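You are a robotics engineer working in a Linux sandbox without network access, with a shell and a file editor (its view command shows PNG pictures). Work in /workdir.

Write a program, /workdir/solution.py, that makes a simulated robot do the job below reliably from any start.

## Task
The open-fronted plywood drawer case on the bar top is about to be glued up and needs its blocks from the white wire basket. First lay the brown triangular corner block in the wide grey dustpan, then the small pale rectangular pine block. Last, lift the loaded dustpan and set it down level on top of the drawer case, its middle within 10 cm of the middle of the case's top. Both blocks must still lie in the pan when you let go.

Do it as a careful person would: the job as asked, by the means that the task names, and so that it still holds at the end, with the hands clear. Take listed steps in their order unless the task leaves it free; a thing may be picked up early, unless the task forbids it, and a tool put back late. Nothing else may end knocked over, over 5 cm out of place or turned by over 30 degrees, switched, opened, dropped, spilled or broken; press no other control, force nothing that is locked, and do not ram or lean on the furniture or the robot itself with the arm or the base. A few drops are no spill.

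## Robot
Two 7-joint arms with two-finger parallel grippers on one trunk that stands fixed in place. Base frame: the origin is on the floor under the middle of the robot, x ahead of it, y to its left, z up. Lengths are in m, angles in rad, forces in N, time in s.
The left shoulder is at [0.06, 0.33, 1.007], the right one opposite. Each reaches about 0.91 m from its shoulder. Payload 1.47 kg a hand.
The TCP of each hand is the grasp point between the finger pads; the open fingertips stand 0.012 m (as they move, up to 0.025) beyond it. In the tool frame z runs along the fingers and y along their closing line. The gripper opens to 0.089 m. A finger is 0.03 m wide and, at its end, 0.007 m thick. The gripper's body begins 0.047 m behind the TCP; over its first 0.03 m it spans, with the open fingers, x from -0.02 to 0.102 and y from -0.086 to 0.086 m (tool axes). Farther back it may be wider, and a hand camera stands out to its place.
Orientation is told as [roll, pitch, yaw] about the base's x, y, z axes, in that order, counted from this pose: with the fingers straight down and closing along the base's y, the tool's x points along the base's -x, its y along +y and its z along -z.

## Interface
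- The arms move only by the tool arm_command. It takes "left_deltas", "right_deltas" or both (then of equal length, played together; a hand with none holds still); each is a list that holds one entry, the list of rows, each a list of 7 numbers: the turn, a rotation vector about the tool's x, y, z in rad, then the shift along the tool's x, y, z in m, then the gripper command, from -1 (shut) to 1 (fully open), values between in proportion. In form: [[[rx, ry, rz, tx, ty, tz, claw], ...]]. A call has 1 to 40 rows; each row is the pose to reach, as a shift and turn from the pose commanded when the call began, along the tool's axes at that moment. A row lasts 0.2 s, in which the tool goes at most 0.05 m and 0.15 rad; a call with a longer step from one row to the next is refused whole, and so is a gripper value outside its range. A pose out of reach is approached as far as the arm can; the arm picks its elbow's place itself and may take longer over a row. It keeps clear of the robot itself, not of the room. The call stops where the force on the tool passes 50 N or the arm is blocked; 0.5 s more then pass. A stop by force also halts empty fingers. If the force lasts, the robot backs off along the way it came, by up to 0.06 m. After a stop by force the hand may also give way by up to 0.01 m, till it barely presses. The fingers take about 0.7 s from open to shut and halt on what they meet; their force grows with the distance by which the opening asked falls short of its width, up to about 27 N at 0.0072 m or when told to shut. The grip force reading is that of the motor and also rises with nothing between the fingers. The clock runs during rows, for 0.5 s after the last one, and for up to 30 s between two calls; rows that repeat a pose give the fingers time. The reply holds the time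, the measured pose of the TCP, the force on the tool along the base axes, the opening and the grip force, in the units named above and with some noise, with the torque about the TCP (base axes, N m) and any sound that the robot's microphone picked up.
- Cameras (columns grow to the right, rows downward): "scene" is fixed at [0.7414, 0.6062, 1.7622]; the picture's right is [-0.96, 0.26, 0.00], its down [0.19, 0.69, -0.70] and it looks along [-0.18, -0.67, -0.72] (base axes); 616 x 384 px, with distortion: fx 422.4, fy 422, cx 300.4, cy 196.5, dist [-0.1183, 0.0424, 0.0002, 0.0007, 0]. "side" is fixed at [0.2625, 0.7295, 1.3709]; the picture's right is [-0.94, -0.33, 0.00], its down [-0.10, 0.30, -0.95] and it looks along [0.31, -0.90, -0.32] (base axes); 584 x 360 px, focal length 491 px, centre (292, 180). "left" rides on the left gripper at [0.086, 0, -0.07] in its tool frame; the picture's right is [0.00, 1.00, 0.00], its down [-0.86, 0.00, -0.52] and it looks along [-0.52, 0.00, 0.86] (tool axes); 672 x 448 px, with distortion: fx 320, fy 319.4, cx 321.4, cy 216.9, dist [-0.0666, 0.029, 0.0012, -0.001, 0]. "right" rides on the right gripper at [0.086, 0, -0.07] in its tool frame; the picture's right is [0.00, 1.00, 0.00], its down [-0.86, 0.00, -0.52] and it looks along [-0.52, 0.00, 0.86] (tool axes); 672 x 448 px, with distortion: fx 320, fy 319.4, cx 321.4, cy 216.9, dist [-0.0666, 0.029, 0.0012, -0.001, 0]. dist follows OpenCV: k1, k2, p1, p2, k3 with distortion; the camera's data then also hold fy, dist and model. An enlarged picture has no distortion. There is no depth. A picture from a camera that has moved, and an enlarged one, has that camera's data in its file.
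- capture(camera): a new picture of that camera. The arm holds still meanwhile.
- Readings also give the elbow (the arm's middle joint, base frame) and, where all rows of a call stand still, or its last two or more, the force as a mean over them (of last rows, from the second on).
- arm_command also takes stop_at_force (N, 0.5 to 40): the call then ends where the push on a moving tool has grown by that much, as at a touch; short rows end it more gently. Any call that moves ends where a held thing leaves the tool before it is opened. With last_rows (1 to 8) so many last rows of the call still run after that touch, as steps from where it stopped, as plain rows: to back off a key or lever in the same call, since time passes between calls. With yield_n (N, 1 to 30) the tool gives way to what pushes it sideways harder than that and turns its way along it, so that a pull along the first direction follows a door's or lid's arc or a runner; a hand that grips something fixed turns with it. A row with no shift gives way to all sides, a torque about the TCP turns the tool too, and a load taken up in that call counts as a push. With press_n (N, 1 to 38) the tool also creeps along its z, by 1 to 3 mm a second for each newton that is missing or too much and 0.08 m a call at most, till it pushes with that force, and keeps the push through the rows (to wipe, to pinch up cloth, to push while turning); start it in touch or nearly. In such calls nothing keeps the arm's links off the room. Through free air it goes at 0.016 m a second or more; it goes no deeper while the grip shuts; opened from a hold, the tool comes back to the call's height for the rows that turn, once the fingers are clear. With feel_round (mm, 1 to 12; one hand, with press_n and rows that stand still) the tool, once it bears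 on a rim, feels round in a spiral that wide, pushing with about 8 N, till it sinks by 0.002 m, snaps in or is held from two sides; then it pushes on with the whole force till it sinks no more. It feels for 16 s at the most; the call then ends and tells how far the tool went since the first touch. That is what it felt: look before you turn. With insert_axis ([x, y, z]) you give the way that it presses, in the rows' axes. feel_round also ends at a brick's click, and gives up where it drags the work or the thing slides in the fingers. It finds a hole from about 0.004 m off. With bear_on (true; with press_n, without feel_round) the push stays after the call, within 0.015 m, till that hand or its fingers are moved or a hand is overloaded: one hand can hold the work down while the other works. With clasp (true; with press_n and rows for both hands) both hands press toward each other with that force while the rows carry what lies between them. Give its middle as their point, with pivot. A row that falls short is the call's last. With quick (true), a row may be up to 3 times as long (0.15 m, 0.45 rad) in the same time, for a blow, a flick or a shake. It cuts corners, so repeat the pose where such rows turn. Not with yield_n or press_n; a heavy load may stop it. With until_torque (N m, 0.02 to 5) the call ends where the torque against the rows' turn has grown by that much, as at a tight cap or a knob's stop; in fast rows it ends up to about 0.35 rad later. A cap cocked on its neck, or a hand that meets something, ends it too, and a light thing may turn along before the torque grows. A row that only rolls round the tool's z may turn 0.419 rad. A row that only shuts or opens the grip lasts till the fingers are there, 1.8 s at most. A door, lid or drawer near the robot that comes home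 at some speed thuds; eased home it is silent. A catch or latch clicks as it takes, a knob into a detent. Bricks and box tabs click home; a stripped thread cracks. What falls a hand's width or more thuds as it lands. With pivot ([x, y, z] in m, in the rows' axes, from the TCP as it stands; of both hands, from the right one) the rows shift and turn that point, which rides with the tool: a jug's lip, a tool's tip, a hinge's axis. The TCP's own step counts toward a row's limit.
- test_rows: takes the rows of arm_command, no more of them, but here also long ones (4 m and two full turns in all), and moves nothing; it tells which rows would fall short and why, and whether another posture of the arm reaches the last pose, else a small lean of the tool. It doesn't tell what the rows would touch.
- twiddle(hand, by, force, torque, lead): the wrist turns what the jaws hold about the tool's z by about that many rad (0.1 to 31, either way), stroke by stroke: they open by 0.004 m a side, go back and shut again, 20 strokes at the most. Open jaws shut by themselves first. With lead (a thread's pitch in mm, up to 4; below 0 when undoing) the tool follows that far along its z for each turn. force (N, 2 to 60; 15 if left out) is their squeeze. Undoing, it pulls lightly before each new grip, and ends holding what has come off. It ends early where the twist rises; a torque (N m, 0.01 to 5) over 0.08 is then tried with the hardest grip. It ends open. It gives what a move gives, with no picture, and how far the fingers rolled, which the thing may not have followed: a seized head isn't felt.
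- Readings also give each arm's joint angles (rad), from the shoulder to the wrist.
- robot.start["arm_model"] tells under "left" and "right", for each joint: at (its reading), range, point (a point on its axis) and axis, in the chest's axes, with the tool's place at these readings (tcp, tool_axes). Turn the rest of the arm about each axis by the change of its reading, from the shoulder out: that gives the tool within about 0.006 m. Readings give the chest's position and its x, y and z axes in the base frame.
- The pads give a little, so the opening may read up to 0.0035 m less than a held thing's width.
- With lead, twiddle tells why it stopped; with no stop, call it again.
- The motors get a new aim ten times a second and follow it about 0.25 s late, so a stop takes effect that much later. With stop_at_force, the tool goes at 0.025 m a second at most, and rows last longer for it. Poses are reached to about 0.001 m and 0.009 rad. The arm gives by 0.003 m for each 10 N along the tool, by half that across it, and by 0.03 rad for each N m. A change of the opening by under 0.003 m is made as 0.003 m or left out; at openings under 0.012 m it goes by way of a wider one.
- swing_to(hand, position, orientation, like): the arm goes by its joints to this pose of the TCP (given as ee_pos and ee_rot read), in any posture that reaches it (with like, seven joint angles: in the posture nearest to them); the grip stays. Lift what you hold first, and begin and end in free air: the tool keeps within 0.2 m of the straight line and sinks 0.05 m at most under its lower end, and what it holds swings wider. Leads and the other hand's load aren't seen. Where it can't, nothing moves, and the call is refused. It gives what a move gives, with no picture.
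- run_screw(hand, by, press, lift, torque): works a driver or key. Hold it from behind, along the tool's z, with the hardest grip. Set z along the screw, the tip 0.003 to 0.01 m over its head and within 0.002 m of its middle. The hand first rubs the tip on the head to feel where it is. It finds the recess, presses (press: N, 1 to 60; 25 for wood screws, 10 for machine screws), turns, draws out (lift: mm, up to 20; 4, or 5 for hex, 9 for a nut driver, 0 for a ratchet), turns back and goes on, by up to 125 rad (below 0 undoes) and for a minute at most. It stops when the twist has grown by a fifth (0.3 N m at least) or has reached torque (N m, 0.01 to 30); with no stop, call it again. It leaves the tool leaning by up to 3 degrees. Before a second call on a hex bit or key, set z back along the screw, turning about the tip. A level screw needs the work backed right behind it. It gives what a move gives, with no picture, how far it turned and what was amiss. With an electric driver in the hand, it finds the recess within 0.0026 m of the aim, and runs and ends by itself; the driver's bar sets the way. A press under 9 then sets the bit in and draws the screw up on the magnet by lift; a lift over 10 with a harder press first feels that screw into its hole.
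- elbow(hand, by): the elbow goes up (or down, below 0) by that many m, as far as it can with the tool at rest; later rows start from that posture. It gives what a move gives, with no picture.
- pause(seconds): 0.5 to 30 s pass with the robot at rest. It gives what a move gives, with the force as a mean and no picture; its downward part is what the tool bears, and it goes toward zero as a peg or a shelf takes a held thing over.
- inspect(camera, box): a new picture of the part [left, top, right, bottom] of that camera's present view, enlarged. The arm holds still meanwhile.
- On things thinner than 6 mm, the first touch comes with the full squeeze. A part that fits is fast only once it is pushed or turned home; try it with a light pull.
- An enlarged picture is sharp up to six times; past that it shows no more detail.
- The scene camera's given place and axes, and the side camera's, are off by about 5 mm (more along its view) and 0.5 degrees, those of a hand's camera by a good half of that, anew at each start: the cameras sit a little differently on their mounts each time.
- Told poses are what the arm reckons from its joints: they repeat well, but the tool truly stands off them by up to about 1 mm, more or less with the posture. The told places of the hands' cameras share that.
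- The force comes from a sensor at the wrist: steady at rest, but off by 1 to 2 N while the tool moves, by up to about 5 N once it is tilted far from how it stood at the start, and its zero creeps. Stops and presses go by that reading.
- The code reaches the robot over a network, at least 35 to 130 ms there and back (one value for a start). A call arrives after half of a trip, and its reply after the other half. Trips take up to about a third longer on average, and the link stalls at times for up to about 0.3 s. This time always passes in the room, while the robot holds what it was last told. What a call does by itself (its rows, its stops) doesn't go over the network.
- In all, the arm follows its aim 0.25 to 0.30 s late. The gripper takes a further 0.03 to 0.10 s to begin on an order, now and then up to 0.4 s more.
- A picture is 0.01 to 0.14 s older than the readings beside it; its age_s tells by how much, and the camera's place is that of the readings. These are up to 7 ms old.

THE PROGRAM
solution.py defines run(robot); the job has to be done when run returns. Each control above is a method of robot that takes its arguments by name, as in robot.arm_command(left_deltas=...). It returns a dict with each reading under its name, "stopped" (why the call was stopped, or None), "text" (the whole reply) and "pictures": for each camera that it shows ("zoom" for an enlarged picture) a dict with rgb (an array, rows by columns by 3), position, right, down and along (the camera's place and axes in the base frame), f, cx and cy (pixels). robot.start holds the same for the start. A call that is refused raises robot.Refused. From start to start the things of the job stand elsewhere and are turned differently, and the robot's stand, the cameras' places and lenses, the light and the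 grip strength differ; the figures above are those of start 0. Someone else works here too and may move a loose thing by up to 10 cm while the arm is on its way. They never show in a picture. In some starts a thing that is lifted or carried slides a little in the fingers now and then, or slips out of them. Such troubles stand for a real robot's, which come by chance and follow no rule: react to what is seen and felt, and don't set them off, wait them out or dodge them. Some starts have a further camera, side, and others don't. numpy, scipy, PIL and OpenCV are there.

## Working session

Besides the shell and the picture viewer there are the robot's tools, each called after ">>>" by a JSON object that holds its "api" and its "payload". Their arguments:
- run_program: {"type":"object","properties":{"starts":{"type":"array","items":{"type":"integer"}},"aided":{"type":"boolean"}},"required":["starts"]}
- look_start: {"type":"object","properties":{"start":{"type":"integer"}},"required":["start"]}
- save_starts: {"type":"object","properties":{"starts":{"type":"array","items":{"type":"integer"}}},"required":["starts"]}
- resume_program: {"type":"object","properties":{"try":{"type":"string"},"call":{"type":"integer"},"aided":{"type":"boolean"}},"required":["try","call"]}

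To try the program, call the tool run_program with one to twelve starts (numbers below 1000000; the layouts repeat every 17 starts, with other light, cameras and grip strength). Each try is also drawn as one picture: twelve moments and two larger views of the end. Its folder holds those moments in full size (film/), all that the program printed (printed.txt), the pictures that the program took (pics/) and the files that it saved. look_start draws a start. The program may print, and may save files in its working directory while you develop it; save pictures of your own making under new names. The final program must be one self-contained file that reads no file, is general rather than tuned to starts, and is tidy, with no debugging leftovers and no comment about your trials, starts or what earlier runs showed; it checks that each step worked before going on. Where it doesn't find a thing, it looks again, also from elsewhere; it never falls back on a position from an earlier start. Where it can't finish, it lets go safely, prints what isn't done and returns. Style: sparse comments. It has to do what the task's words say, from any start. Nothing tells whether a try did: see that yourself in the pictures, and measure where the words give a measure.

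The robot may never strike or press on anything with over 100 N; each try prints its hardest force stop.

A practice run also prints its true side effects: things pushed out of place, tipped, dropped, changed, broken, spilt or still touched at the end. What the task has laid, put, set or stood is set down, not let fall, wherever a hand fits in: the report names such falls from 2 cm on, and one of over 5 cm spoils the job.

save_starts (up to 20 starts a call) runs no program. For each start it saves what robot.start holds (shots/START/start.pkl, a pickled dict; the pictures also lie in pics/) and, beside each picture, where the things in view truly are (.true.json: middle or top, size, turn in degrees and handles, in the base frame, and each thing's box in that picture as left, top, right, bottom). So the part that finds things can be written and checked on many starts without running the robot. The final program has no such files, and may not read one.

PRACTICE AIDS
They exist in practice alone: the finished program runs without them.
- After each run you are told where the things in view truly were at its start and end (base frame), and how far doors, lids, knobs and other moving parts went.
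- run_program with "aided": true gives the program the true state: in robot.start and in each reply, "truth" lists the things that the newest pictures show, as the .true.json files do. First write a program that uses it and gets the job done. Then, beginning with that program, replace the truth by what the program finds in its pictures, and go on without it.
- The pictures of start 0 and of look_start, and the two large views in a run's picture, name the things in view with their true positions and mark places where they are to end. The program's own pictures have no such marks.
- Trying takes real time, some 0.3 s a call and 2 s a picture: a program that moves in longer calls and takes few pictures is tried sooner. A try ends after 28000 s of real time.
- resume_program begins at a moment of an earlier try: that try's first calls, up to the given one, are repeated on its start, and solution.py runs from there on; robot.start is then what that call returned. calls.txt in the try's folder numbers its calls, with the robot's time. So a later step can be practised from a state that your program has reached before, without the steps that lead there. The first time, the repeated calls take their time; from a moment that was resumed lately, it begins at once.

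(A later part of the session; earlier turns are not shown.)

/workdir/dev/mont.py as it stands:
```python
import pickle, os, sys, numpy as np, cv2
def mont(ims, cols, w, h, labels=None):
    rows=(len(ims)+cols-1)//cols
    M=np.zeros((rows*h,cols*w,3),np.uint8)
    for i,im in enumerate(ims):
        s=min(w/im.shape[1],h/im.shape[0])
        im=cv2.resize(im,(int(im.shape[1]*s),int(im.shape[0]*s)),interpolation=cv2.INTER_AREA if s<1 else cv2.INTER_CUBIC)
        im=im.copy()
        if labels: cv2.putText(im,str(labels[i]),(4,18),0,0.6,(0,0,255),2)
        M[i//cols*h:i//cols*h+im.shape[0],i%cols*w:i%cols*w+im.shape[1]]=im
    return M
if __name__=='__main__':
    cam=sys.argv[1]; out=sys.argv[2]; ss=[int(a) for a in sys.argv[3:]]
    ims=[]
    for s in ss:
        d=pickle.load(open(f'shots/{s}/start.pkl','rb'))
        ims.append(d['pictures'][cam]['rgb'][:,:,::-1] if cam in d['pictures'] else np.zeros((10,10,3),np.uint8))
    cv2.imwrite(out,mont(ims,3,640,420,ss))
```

```bash
cd /workdir; cat src/d_plan.py src/e_job.py
```

```text
# ---------------------------------------------------------------- planning

@dataclass
class Grip:
    name: str
    pose: np.ndarray        # the tool in the frame of the thing
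    width: float
    opening: float
    cost: float = 0.0
    side: int = 0           # side of the pan's handle on which the back wall is pinched


@dataclass
class Plan:
    cost: float
    arm: Arm
    grip: Grip
    goal: np.ndarray        # where the thing goes


def cheapest(plans):
    return min((p for p in plans if p and np.isfinite(p.cost)), key=lambda p: p.cost, default=None)


def best_few(costs, count):
    return np.argsort(costs)[:min(np.isfinite(costs).sum(), count)]


def tight(room, least, ample):
    return np.where(room < least, np.inf, 100 * np.maximum(ample - room, 0))


def yaw_apart(a, b):
    return abs(wrap(yaw_of(a) - yaw_of(b)))


def middle_in(poses, name, holder):
    return moved(np.linalg.inv(poses[holder]) @ poses[name], OUTLINE[name]).mean(0)


def within(poses, name, holder):
    return name in poses and holder in poses and bool(outside(OUTLINE[holder], middle_in(poses, name, holder)) < 0)


def load_of(poses):
    return [name for name in (CORNER, PINE) if within(poses, name, PAN)]


def pinches(name):
    """Ways to pinch a block: place and heading of the tool, width, and cost."""
    if name == PINE:
        return [((x, 0), 0, 0.035, 15 * abs(x)) for x in np.arange(-0.04, 0.041, 0.005)]
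    # Either one pad lies on the long side and the other on the right-angled edge, or both wedge an acute corner.
    ways = [((-0.025, -0.025), -np.pi / 4, 0.0707, 0)]
    for (tip, heading), depth in product((((0.05, -0.05), 7 * np.pi / 8), ((-0.05, 0.05), -3 * np.pi / 8)), (0.06, 0.08)):
        place = tip + (depth - 0.015) * np.array([np.cos(heading), np.sin(heading)])
        ways.append((place, heading, 2 * depth * np.tan(np.pi / 8), WEDGE_COST))
    return ways


WEDGE_COST = 2.0


@cache
def block_grips(name):
    grips = []
    for (place, heading, width, cost), flip, tilt, lift in product(
            pinches(name), (0, np.pi), np.radians(np.arange(-25, 26, 5)), (0.004, 0.022) if name == CORNER else (0.002,)):
        z = lift + fingertip(width) * np.cos(tilt) + 0.015 * abs(np.sin(tilt))
        for play in (0.022, 0.012):
            grips.append(Grip(name, tool_pose((*place, z), heading + flip, tilt), width, min(width + play, FULL_OPEN),
                              cost + 2.5 * abs(tilt) + 80 * lift + 100 * (0.022 - play)))
    return grips


def pan_grips():
    """A plain pinch lets the pan swing down, so every grip here braces it by its shape."""
    # The fingertips bear on the back wall and the palm on the handle.
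    grips = [Grip(PAN, tool_pose((PAN_BACK - 0.026, 0, 0.04), 0, np.pi / 4), 2 * HANDLE_RADIUS, 0.04)]
    # The pads lie flat on the back wall, leaning in under the handle.
    for side, tilt in product((-1, 1), np.radians(np.arange(10, 41, 5))):
        z = 0.007 + fingertip(0) * np.cos(tilt) + 0.015 * np.sin(tilt)
        y = (HANDLE_RADIUS + 0.02) / np.cos(tilt) - (HANDLE_AXIS - z) * np.tan(tilt)
        pose = tool_pose((PAN_BACK + 0.0015, side * y, z), -side * np.pi / 2, tilt)
        grips.append(Grip(PAN, pose, 0.003, 0.028, WALL_COST, side))
    return grips


WALL_COST = 1.0


def backed_off(tools):
    return tools @ frame(z=-0.06)


def hover_height(poses, name):
    return BAR + BASKET_TOP + 0.045 if within(poses, name, BASKET) else poses[name][2, 3] + 0.11


def spots_in_pan(poses, name, side):
    """Places for a block (pan frame) and their costs; the heavy block goes to the given side."""
    spots = np.array([frame(x, y, PAN_FLOOR, yaw) for x, y, yaw in product(
        np.arange(0.01, 0.111, 0.01), np.arange(-0.1, 0.101, 0.01), np.radians(np.arange(0, 360, 15)))])
    corners = moved(spots, OUTLINE[name])
    middle = corners.mean(1)
    fits = outside(box(-0.012, PAN_STRIP + 0.005, 0.016 - PAN_SIDE, PAN_SIDE - 0.016), corners).max(1) < 0
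    if name == CORNER:
        fits &= (side * corners[..., 1]).min(1) > -0.02
    for other in set(load_of(poses)) - {name}:
        taken = moved(np.linalg.inv(poses[PAN]) @ poses[other], OUTLINE[other])
        fits &= outside(taken, moved(spots, along_edges(OUTLINE[name], 0.01))).min(1) > 0.012
    costs = 8 * middle[:, 0] + (10 * abs(side * middle[:, 1] - 0.055) if name == CORNER else 0)
    return spots[fits], costs[fits]


def plan_lay(arm, poses, grip, spots):
    """The best place in the pan for a block that is held with this grip."""
    goals, costs = poses[PAN] @ spots[0], spots[1]
    tools = goals @ grip.pose
    costs = costs + arm.strain(tools, raised(tools, 0.075))
    best = best_few(costs, 400)
    if not len(best):
        return None
    others = solids(poses, set(poses) - {grip.name})
    costs = costs[best] + tight(arm.room(tools[best], grip.opening, others), 0.005, 0.014)
    return cheapest([Plan(costs.min(), arm, grip, goals[best[costs.argmin()]])])


def plan_load(arms, poses, name, side):
    """The best arm, grip and place for bringing a block into the pan."""
    grips = block_grips(name)
    tools = poses[name] @ np.array([grip.pose for grip in grips])
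    openings = np.array([grip.opening for grip in grips])
    others = solids(poses, set(poses) - {name})
    spots = spots_in_pan(poses, name, side)
    plans = []
    for arm in arms:
        rooms = np.empty(len(grips))
        for opening in set(openings):
            rooms[openings == opening] = arm.room(tools[openings == opening], opening, others)
        costs = (tight(rooms, 0.002, 0.015) * 2 + [grip.cost for grip in grips]
                 + arm.strain(tools, at_height(tools, hover_height(poses, name))))
        for i in best_few(costs, 24):
            plan = plan_lay(arm, poses, grips[i], spots)
            if plan:
                plan.cost += costs[i]
                plans.append(plan)
    return cheapest(plans)


def pan_rim(step):
    return np.vstack([along_edges(OUTLINE[PAN], step), along_edges(HANDLE, step)])


def carry_height(poses, goal):
    """Height for the pan's underside that clears whatever lies on its way."""
    start = poses[PAN]
    places = np.linspace(start[:3, 3], goal[:3, 3], 12)
    yaws = np.linspace(0, wrap(yaw_of(goal) - yaw_of(start)), 12) + yaw_of(start)
    swept = moved(np.array([frame(*place, yaw) for place, yaw in zip(places, yaws)]), pan_rim(0.02))
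    height = max(start[2, 3], goal[2, 3]) + 0.03
    for name, top, margin in ((CASE, CASE_HEIGHT + SCREW_HEIGHT, 0.015), (BASKET, BASKET_TOP, 0.03)):
        if name in poses and outside(moved(poses[name], OUTLINE[name]), swept).min() < margin:
            height = max(height, BAR + top + 0.025)
    return height


def plan_set_down(arm, poses, grip, goals, costs):
    """The best of the goals for the pan when it is held with this grip."""
    tool, ends = poses[PAN] @ grip.pose, goals @ grip.pose
    costs = (costs + tight(arm.room(ends, grip.opening, solids(poses, [BASKET, CASE])), 0.004, 0.004)
             + arm.strain(ends, raised(ends, 0.05), backed_off(ends)) + 0.3 * yaw_apart(ends, tool))
    for i in best_few(costs, 5):
        height = carry_height(poses, goals[i]) + grip.pose[2, 3]
        way = arm.between(*(arm.coordinates(at_height(pose, height)) for pose in (tool, ends[i])), 6)
        if np.isfinite(arm.strain(*way)):
            return Plan(costs[i], arm, grip, goals[i])
    return None


def plan_carry(arms, poses, goals, goal_costs):
    """The best arm, grip and goal for carrying the pan."""
    load = load_of(poses)
    heavy_side = np.sign(middle_in(poses, CORNER, PAN)[1]) if CORNER in load else 0
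    plans = []
    for arm, grip in product(arms, pan_grips()):
        tool = poses[PAN] @ grip.pose
        tools = np.array([tool, backed_off(tool)])
        room = min(arm.room(tools, grip.opening, solids(poses, [BASKET, CASE])).min() - 0.008,
                   arm.room(tool, grip.opening, solids(poses, load)) + 0.01)
        cost = grip.cost + tight(room, 0.002, 0.015) + arm.strain(*tools)
        if np.isfinite(cost) and grip.side * heavy_side >= 0:
            plans.append(plan_set_down(arm, poses, grip, goals, goal_costs + cost))
    return cheapest(plans)


def spots_on_case(case):
    """Places for the pan on the case, near the middle and clear of the screws, and their costs."""
    spots, costs = [], []
    for yaw, x, y in product(np.radians(np.arange(0, 360, 10)), (-0.03, -0.015, 0, 0.015, 0.03), np.arange(-0.04, 0.041, 0.01)):
        spot = frame(x, y, CASE_HEIGHT, yaw) @ frame(x=-0.04)
        body = moved(spot, OUTLINE[PAN])
        if max(np.linalg.norm(spot[:2, 3]), np.linalg.norm(body.mean(0))) < 0.062 and abs(body[:, 0]).max() < 0.16:
            spots.append(case @ spot)
            costs.append(30 * np.hypot(x, y) + abs(np.sin(2 * yaw)))
    return np.array(spots), np.array(costs)


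def plan_rest(arms, poses, blocks):
    """Cost of loading these blocks and delivering the pan from where it is; side for the heavy block."""
    best = (np.inf, 0)
    goals = spots_on_case(poses[CASE])
    for side in (-1, 1) if CORNER in blocks else (0,):
        cost, future = 0.0, dict(poses)
        for name in blocks:
            plan = plan_load(arms, future, name, side)
            if not plan:
                break
            cost, future[name] = cost + plan.cost, plan.goal
        else:
            delivery = plan_carry(arms, future, *goals)
            best = min(best, (cost + delivery.cost, side)) if delivery else best
    return best


def with_pan_at(poses, goal):
    shift = goal @ np.linalg.inv(poses[PAN])
    riders = [PAN] + load_of(poses)
    return {name: shift @ pose if name in riders else pose for name, pose in poses.items()}


def plan_shift(arms, poses, blocks, clutter):
    """Move the pan to a bare spot on the bar from which the rest of the job is in reach."""
    pan = poses[PAN]
    spots = np.array([frame(pan[0, 3] + x, pan[1, 3] + y, BAR, yaw_of(pan) + turn) for x, y, turn in product(
        np.arange(-0.16, 0.161, 0.02), np.arange(-0.4, 0.401, 0.02), np.radians(np.arange(-120, 121, 15)))])
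    body = moved(spots, OUTLINE[PAN]).mean(1)
    targets = [poses[name][:2, 3] for name in blocks] or [poses[CASE][:2, 3]]
    shoulder = min((arm.shoulder[:2] for arm in arms), key=lambda s: max(np.linalg.norm(t - s) for t in targets))
    costs = (np.linalg.norm(spots[:, :2, 3] - pan[:2, 3], axis=1) + 0.1 * yaw_apart(spots, pan)
             + 4 * np.maximum(np.linalg.norm(body - shoulder, axis=1) - 0.62, 0))
    rim = moved(spots, pan_rim(0.03))
    for name in set(poses) - {PAN, *load_of(poses)}:
        costs[outside(moved(poses[name], OUTLINE[name]), rim).min(1) < (0.05 if name == BASKET else 0.03)] = np.inf
    tried = []
    for i in best_few(costs, len(costs)):
        if any(apart(spots[i], t)[0] < 0.05 and apart(spots[i], t)[1] < 0.3 for t in tried):
            continue
        if (outside(moved(spots[i], OUTLINE[PAN]), clutter) < 0.01).any():
            continue
        plan = plan_carry(arms, poses, spots[i][None], 0.0)
        if plan and np.isfinite(plan_rest(arms, with_pan_at(poses, spots[i]), blocks)[0]):
            return plan
        tried.append(spots[i])
        if len(tried) >= 25:
            break
    return None


# ---------------------------------------------------------------- the job

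class Job:
    def __init__(self, robot):
        readings = dict(robot.start)
        self.robot = robot
        self.arms = [Arm(robot, name, readings) for name in HANDS]
        self.eyes = Eyes(robot, self.arms)
        self.poses = {}
        self.origin = None      # tool pose at which the held thing was picked up

    def survey(self):
        for arm in self.arms:
            arm.overlook()
        self.poses = self.eyes.survey()

    def recheck(self, arm, name, *others):
        """Find things again from where the hand is; returns how far the first lies from where it was."""
        before = self.poses[name]
        self.poses.update(self.eyes.recheck(arm, self.poses, [name, *others]))
        return np.linalg.norm(moved(before, OUTLINE[name]) - moved(self.poses[name], OUTLINE[name]), axis=1).max()

    def make_way_for(self, arm):
        for other in self.arms:
            if other is not arm:
                other.park()

    def take(self, arm, grip, lead_in):
        """Look once more from close by, then close in and grip."""
        if self.recheck(arm, grip.name) > 0.012:
            raise Setback(f"the {grip.name} has moved")
        tool = self.poses[grip.name] @ grip.pose
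        arm.move(lead_in(tool))
        if arm.feel(tool, 5) > 0.005:
            raise Setback(f"the hand touched something on its way to the {grip.name}")
        arm.grasp(grip)
        self.origin = tool

    def load(self, name, side):
        arms = self.arms
        for _ in range(4):
            plan = require(plan_load(arms, self.poses, name, side), f"no way to bring the {name} into the pan")
            arm, grip = plan.arm, plan.grip
            hover = at_height(self.poses[name] @ grip.pose, hover_height(self.poses, name))
            settled = arms == [arm] and apart(arm.pose, hover)[0] < 0.03
            self.make_way_for(arm)
            arm.opening = grip.opening
            arm.travel(hover)
            if settled:
                break
            self.recheck(arm, name, *[BASKET] * within(self.poses, name, BASKET))
            arms = [arm]
        if arm.feel(raised(self.poses[name] @ grip.pose, 0.06), 5) > 0.005:
            raise Setback(f"the hand touched something on its way to the {name}")
        self.take(arm, grip, lambda tool: raised(tool, 0.06))
        arm.move(raised(arm.pose, 0.02), step=0.01)
        arm.move(hover, step=0.025)
        self.lay(arm, side)

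    def lay(self, arm, side):
        grip, name = arm.holding, arm.holding.name
        for height in (0.2, 0.09, 0.09, 0.09):
            plan = require(plan_lay(arm, self.poses, grip, spots_in_pan(self.poses, name, side)),
                           "the pan is out of reach")
            arm.travel(arm.eased(raised(plan.goal @ grip.pose, height)))
            spot = np.linalg.inv(self.poses[PAN]) @ plan.goal
            pan = self.poses[PAN]
            change = self.recheck(arm, PAN)
            self.poses.update(with_pan_at({**self.poses, PAN: pan}, self.poses[PAN]))
            if height < 0.1 and change < 0.012:
                break
        else:
            raise Setback("the pan does not stay in place")
        tool = self.poses[PAN] @ spot @ grip.pose
        arm.move(raised(tool, 0.07), step=0.02)
        arm.feel(raised(tool, -0.015), 3)
        arm.check_hold()
        if not -0.013 < arm.pose[2, 3] - tool[2, 3] < 0.02:
            raise Setback(f"the {name} did not come to rest on the pan's floor")
        arm.release()
        arm.move(raised(arm.pose, 0.08), step=0.02)

    def carry(self, plan, goals):
        arm, grip = plan.arm, plan.grip
        self.make_way_for(arm)
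        arm.opening = grip.opening
        arm.travel(arm.eased(raised(backed_off(self.poses[PAN] @ grip.pose), 0.12)))
        if self.recheck(arm, PAN) > 0.02:
            raise Setback("the pan has moved")
        arm.move(backed_off(self.poses[PAN] @ grip.pose), step=0.025)
        self.take(arm, grip, backed_off)
        start, end = arm.pose, plan.goal @ grip.pose
        height = carry_height(self.poses, plan.goal) + grip.pose[2, 3]
        arm.move(raised(start, 0.025), step=0.005)
        self.eyes.check(arm)
        arm.move(at_height(start, height), step=0.02)
        self.eyes.check(arm)
        arm.move(at_height(end, height), step=0.02, turn=0.06)
        self.eyes.check(arm)
        arm.move(raised(end, 0.025), step=0.015)
        arm.feel(raised(end, -0.015), 6)
        arm.check_hold()
        arm.release()
        arm.move(backed_off(arm.pose), step=0.01)

    def recover(self):
        """Put down what is held where it came from and lift the hands clear."""
        for arm in self.arms:
            if arm.holding:
                arm.travel(arm.eased(at_height(self.origin, CRUISE)))
                arm.feel(raised(self.origin, 0.05), 5)
                arm.feel(raised(self.origin, -0.01), 4)
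                arm.release()

    def step(self):
        """Look at how things stand and do what comes next; returns whether all is done."""
        self.survey()
        poses = self.poses
        blocks = [name for name in (CORNER, PINE) if name not in load_of(poses)]
        if not blocks and poses[PAN][2, 3] > BAR + 0.1 and np.linalg.norm((poses[PAN] - poses[CASE])[:2, 3]) < 0.085:
            return True
        cost, side = plan_rest(self.arms, poses, blocks)
        if not np.isfinite(cost):
            plan = require(plan_shift(self.arms, poses, blocks, self.eyes.clutter(poses)), "the pan is out of reach")
            self.carry(plan, None)
        elif blocks:
            self.load(blocks[0], side)
        else:
            self.carry(plan_carry(self.arms, poses, *spots_on_case(poses[CASE])), None)
        return False


def require(value, complaint):
    if value is None:
        raise Setback(complaint)
    return value


def run(robot):
    job = Job(robot)
    for _ in range(10):
        try:
            if job.step():
                print("Done.")
                return
        except Setback as setback:
            print("Setback:", setback)
            job.recover()
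    print("Not done.")
```

```bash
cd /workdir; cat dev/build.sh dev/stub.py dev/logwrap.py dev/vm.py dev/cam.py dev/t3.py dev/fake.py; ls runs; ls runs/014_start23
```

```text
#!/bin/bash
# usage: build.sh stub|dev|final
cd /workdir
join() { for f in "$@"; do cat $f; echo; echo; done; }
case $1 in
 stub) join src/a_geometry.py dev/stub.py src/c_arm.py src/d_plan.py src/e_job.py dev/logwrap.py > solution.py;;
 dev) join src/a_geometry.py src/b_*.py src/c_arm.py src/d_plan.py src/e_job.py dev/logwrap.py > solution.py;;
 final) join src/a_geometry.py src/b_*.py src/c_arm.py src/d_plan.py src/e_job.py | sed -e :a -e '/^\n*$/{$d;N;ba' -e '}' > solution.py;;
esac
python3 -m py_compile solution.py && rm -rf __pycache__; wc -l solution.py
import pickle
NAMES={'corner block':CORNER,'pine block':PINE,'dustpan':PAN,'freezer basket':BASKET,'plywood drawer case':CASE}
def true_poses(things):
    return {NAMES[t['name']]:frame(t['centre'][0],t['centre'][1],t['foot_top_z'][0],np.radians(t['yaw'])) for t in things if t['name'] in NAMES}
class Eyes:
    def __init__(s,robot,arms):
        s.robot=robot; s.arms=arms; s.n=0; s.known={BASKET:frame(0.45,0.56,BAR)}; s.known.update(true_poses(robot.start['truth']))
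    def shot(s,cam,tag):
        r=s.robot.capture(camera=cam); s.known.update(true_poses(r['truth']))
        return r
    def shots(s,cams,tag):
        rs=[s.shot(c,tag) for c in cams]
        T={t['name']:t for r in rs for t in r['truth']}
        d=dict(tag=tag,pictures={c:r['pictures'][c] for c,r in zip(cams,rs)},truth=list(T.values()),known=dict(s.known),
               arms={a.name:dict(pose=a.pose,gap=a.gap,holding=a.holding.name if a.holding else None,grip=a.holding.pose if a.holding else None,joints=a.readings[a.name+'_joint angles']) for a in s.arms})
        pickle.dump(d,open(f'v{s.n:02d}_{tag}.pkl','wb')); s.n+=1
    def survey(s):
        s.shots(['left','right','scene'],'survey'); return dict(s.known)
    def recheck(s,arm,poses,names):
        s.shots([arm.name]+(['scene'] if arm.holding else []),names[0].split()[0]); return {n:s.known[n] for n in names}
    def check(s,arm):
        s.shots(['left','right','scene'],'held')
    def clutter(s,poses):
        return np.array([[poses[BASKET][0,3]-0.15,y] for y in np.arange(-1,1,0.01)])


_run=run
class _Log:
    def __init__(s,robot):
        s._r=robot; s.start=robot.start; s.Refused=robot.Refused; s.n=0; s.last={t['name']:t for t in robot.start.get('truth',[])}; s.f=open('log.txt','w')
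    def __getattr__(s,name):
        fn=getattr(s._r,name)
        def call(**k):
            r=fn(**k); s.n+=1
            h='left' if 'left_deltas' in k else 'right' if 'right_deltas' in k else k.get('hand')
            line=f'{s.n} {name} {k.get("camera","")}'
            if h:
                line+=f"{h} n{len(k.get(h+'_deltas',[[]])[0])} sf{k.get('stop_at_force')} t{r['t']} p{r[h+'_ee_pos']} r{np.round(np.degrees(r[h+'_ee_rot']))} q{np.round(r[h+'_joint angles'],1).tolist()} e{r[h+'_elbow'][2]:.2f} gap{r[h+'_finger_gap']} gf{r[h+'_gripper_force']} F{r[h+'_contact_force']} T{r[h+'_wrist_torque']} {(r['stopped'] or '')[:70]} {r.get('sound','')}"
                extra=[l for l in r['text'].split('\n') if not l.startswith(('t:','left_','right_','chest','truth','left joints','right joints'))]
                if extra: line+=' |'+' '.join(extra)[:200]
            for t in r.get('truth',[]):
                o=s.last.get(t['name'])
                if o and 'yaw' in t and (np.linalg.norm(np.subtract(o['centre'],t['centre']))>0.0015 or abs(o['yaw']-t['yaw'])>1 or abs(o.get('tilt',0)-t.get('tilt',0))>1):
                    line+=f"\n      ~ {t['name']} {t['centre']} yaw {t['yaw']} tilt {t.get('tilt')} z {t['foot_top_z']}"
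                    s.last[t['name']]=t
                if not o: s.last[t['name']]=t
            s.f.write(line+'\n'); s.f.flush()
            return r
        return call
def run(robot):
    import builtins
    L=_Log(robot); pr=builtins.print
    def p(*a,**k):
        (str(a[0]).startswith(('sag','#')) or pr(f'[{L.n}]',*a,**k)); L.f.write('### '+' '.join(map(str,a))+'\n'); L.f.flush()
    globals()['print']=p
    _run(L)
# montage of saved views: vm.py cols w h file.pkl:cam ...
import sys, cv2, pickle
sys.path.insert(0,'/workdir/dev')
from mont import mont
cols,w,h=map(int,sys.argv[1:4]); ims=[]; L=[]
for a in sys.argv[4:]:
    f,_,cams=a.partition(':'); d=pickle.load(open(f,'rb'))
    for c in (cams.split(',') if cams else list(d['pictures'])[:1]):
        if c in d['pictures']: ims.append(d['pictures'][c]['rgb'][:,:,::-1]); L.append(f.split('/')[-2][4:]+' '+f.split('/')[-1][:-4]+' '+c)
cv2.imwrite('/workdir/dev/m1.png',mont(ims,cols,w,h,L))
import pickle, numpy as np, cv2
def load(f):
    d=pickle.load(open(f,'rb')); return list(d['pictures'].values())[0]
def proj(p,X):
    X=np.asarray(X,float)-p['position']
    z=X@p['along']; x=X@p['right']/z; y=X@p['down']/z
    k1,k2,p1,p2,k3=p.get('dist',np.zeros(5)); r2=x*x+y*y; g=1+k1*r2+k2*r2*r2+k3*r2**3
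    xd=x*g+2*p1*x*y+p2*(r2+2*x*x); yd=y*g+p1*(r2+2*y*y)+2*p2*x*y
    return np.stack([p['f']*xd+p['cx'],p.get('fy',p['f'])*yd+p['cy']],-1)
def ray(p,uv):
    K=np.array([[p['f'],0,p['cx']],[0,p.get('fy',p['f']),p['cy']],[0,0,1]])
    n=cv2.undistortPoints(np.array(uv,float).reshape(1,1,2),K,np.array(p.get('dist',np.zeros(5)),float)).ravel()
    d=n[0]*p['right']+n[1]*p['down']+p['along']; return d/np.linalg.norm(d)
def hit(p,uv,z):
    d=ray(p,uv); return p['position']+d*(z-p['position'][2])/d[2]
def tri(obs):
    A=np.zeros((3,3)); b=np.zeros(3)
    for p,uv in obs:
        d=ray(p,uv); M=np.eye(3)-np.outer(d,d); A+=M; b+=M@p['position']
    X=np.linalg.solve(A,b); return X,[np.round(proj(p,X)-uv,1) for p,uv in obs]
def rect(p,o,ex,ey,rx,ry,res=0.0005,grid=0.02):
    xs=np.arange(rx[0],rx[1],res); ys=np.arange(ry[1],ry[0],-res)
    X=np.array(o)+xs[None,:,None]*np.array(ex)+ys[:,None,None]*np.array(ey)
    uv=proj(p,X).astype(np.float32); im=cv2.remap(p['rgb'][:,:,::-1].copy(),uv[...,0],uv[...,1],cv2.INTER_CUBIC)
    if grid:
        for g in np.arange(np.ceil(rx[0]/grid),rx[1]/grid):
            x=int(round((g*grid-rx[0])/res)); cv2.putText(im,f'{g*grid*1000:.0f}',(x-8,12),0,0.33,(255,0,0),1)
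            for h in np.arange(np.ceil(ry[0]/grid),ry[1]/grid):
                y=int(round((ry[1]-h*grid)/res)); cv2.circle(im,(x,y),1,(0,0,255),-1); cv2.putText(im,f'{h*grid*1000:.0f}',(0,y+4),0,0.33,(255,0,0),1)
    return im
import sys,pickle,numpy as np,cv2
sys.path.insert(0,'dev'); from mont import mont
ims=[];L=[]
for a in sys.argv[1:]:
    f,c=a.split(':'); p=pickle.load(open(f,'rb'))['pictures'][c]; rgb=p['rgb']
    lg=np.log(cv2.GaussianBlur(rgb.astype(np.float32),(0,0),0.8)+8); C=lg[...,0]*0.5+lg[...,1]*0.5-lg[...,2]; Y=lg.mean(2)
    m=(Y>np.percentile(Y,50))&(C>np.percentile(C,40)); c0=np.median(C[m]); y0=np.median(Y[m]); print(a,c0,np.exp(y0))
    ims+=[rgb[:,:,::-1],cv2.applyColorMap(np.clip((C-c0)*280+90,0,255).astype(np.uint8),cv2.COLORMAP_TURBO)]; L+=[f[9:17]+c,'']
cv2.imwrite('dev/m1.png',mont(ims,4,490,327,L))
# kinematic stand-in for smoke tests of the stub build
import sys, os, json, glob, pickle, runpy, numpy as np
from scipy.spatial.transform import Rotation as Rot
G=runpy.run_path('/workdir/solution.py'); frame=G['frame']; BAR=G['BAR']
class Fake:
    class Refused(Exception): pass
    def __init__(s,n,events=()):
        s.start=pickle.load(open(f'/workdir/shots/{n}/start.pkl','rb')); T={}
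        for f in glob.glob(f'/workdir/shots/{n}/pics/*.true.json'):
            for t in json.load(open(f))['things']: T[t['name']]=t
        s.P={k:frame(*t['centre'][:2],t['foot_top_z'][0],np.radians(t['yaw'])) for k,t in T.items() if k in G['NAMES']}
        s.P.setdefault('freezer basket',frame(.45,.56,BAR))
        s.r={k:v for k,v in s.start.items() if k.startswith(('left_','right_'))}; s.r['t']=0; s.held={}; s.start['truth']=s.truth(); s.n=0; s.events=dict(events)
        s.T={}
        for h in ('left','right'):
            s.T[h]=frame(*s.r[h+'_ee_pos']); s.T[h][:3,:3]=Rot.from_euler('xyz',s.r[h+'_ee_rot']).as_matrix()*[-1,1,-1]
    def truth(s): return [dict(name=k,centre=np.round(p[:3,3],4).tolist(),yaw=round(float(np.degrees(np.arctan2(p[1,0],p[0,0]))),1),tilt=0,foot_top_z=[round(p[2,3],4),0]) for k,p in s.P.items()]
    def tick(s):
        s.n+=1
        if s.n in s.events: s.events[s.n](s)
    def capture(s,camera):
        s.tick(); return dict(stopped=None,text='',truth=s.truth(),pictures={camera:{}})
    def swing_to(s,hand,position,orientation,like):
        s.tick(); s.T[hand]=frame(*position); s.T[hand][:3,:3]=Rot.from_euler('xyz',orientation).as_matrix()*[-1,1,-1]
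        s.r[hand+'_ee_pos']=position; s.r[hand+'_ee_rot']=orientation; s.r[hand+'_joint angles']=like
        return dict(s.r,stopped=None,text='',truth=s.truth())
    def elbow(s,hand,by): s.tick(); return dict(s.r,stopped=None,text='',truth=s.truth())
    def floor(s,k):
        P=s.P; inv=np.linalg.inv
        if k=='dustpan': return BAR+0.14 if np.linalg.norm((P[k]-P['plywood drawer case'])[:2,3])<0.13 else BAR
        q=(inv(P['dustpan'])@P[k])[:2,3]
        return P['dustpan'][2,3]+0.003 if -0.043<q[0]<0.17 and abs(q[1])<0.12 else BAR+0.006
    def arm_command(s,stop_at_force=None,**k):
        s.tick(); (key,(rows,)),=k.items(); h=key[:-7]; T0=s.T[h].copy(); last=np.eye(4); stopped=None
        assert 1<=len(rows)<=40
        for row in rows:
            D=np.eye(4); D[:3,:3]=Rot.from_rotvec(row[:3]).as_matrix(); D[:3,3]=row[3:6]; d,a=G['apart'](last,D); last=D
            assert d<=0.05 and a<=0.15 and -1<=row[6]<=1.000001,(d,a,row[6])
            s.T[h]=T0@D; s.r['t']+=0.2; want=(row[6]+1)/2*0.0887
            if h in s.held and want>s.held[h][2]+0.002: del s.held[h]
            if h not in s.held and want<0.001:
                for n,w in (('corner block',0.0708),('pine block',0.035),('dustpan',0.022)):
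                    q=(np.linalg.inv(s.P[n])@s.T[h])[:3,3]
                    if n=='dustpan' and -0.08<q[0]<-0.035 and q[2]<0.05 or n!='dustpan' and np.linalg.norm(q[:2])<0.045 and q[2]<0.05:
                        if n=='dustpan' and q[0]>-0.05: w=0.003
                        if n=='corner block' and np.linalg.norm(q[:2]+0.025)>0.004: w=0.828*(0.015+min(np.linalg.norm(q[:2]-[.05,-.05]),np.linalg.norm(q[:2]-[-.05,.05])))
                        riders=[n]+([b for b in ('corner block','pine block') if abs(s.floor(b)-s.P[n][2,3]-0.003)<1e-4] if n=='dustpan' else [])
                        s.held[h]=(n,{b:np.linalg.inv(s.T[h])@s.P[b] for b in riders},w); break
            s.r[h+'_finger_gap']=s.held[h][2] if h in s.held else want
            if h in s.held:
                n,rel,_=s.held[h]
                for b in rel: s.P[b]=s.T[h]@rel[b]
                over=s.floor(n)-s.P[n][2,3]
                if stop_at_force and over>0.001:
                    s.T[h][2,3]+=over
                    for b in rel: s.P[b][2,3]+=over
                    stopped='touch'; break
        s.r[h+'_ee_pos']=np.round(s.T[h][:3,3],4).tolist(); s.r[h+'_ee_rot']=Rot.from_matrix(s.T[h][:3,:3]*[-1,1,-1]).as_euler('xyz').round(4).tolist()
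        return dict(s.r,stopped=stopped,text='',truth=s.truth())
if __name__=='__main__':
    os.makedirs('/tmp/fake',exist_ok=True); os.chdir('/tmp/fake')
    for n in map(int,sys.argv[1:]):
        f=Fake(n); print('== start',n); G['run'](f); print('   t',round(f.r['t']))
002_start0
003_start4
004_start4
005_start4
006_start4
007_start4
008_start2
008_start3
009_start2
009_start3
010_start0
010_start2
010_start3
010_start5
011_start18
011_start21
011_start22
011_start23
011_start24
011_start25
011_start26
011_start27
011_start29
011_start30
011_start31
011_start32
012_start18
012_start22
013_start18
013_start21
013_start22
014_start23
014_start24
014_start25
014_start26
014_start27
014_start29
014_start30
014_start31
014_start32
014_start33
015_start31
calls.txt
film
film.png
log.txt
pics
printed.txt
solution.py
v00_survey.pkl
v01_corner.pkl
v02_corner.pkl
v03_dustpan.pkl
v04_dustpan.pkl
v05_survey.pkl
v06_corner.pkl
v07_corner.pkl
v08_survey.pkl
v09_corner.pkl
v10_corner.pkl
v11_survey.pkl
v12_pine.pkl
v13_pine.pkl
v14_dustpan.pkl
v15_dustpan.pkl
v16_survey.pkl
v17_dustpan.pkl
v18_dustpan.pkl
v19_held.pkl
v20_held.pkl
v21_held.pkl
v22_survey.pkl
```

```bash
cd /workdir; R=runs/014_start23; python3 dev/vm.py 3 640 427 $R/v00_survey.pkl:left,right,scene $R/v01_corner.pkl $R/v02_corner.pkl $R/v03_dustpan.pkl $R/v04_dustpan.pkl $R/v17_dustpan.pkl $R/v18_dustpan.pkl
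```

```text
(no output)
```

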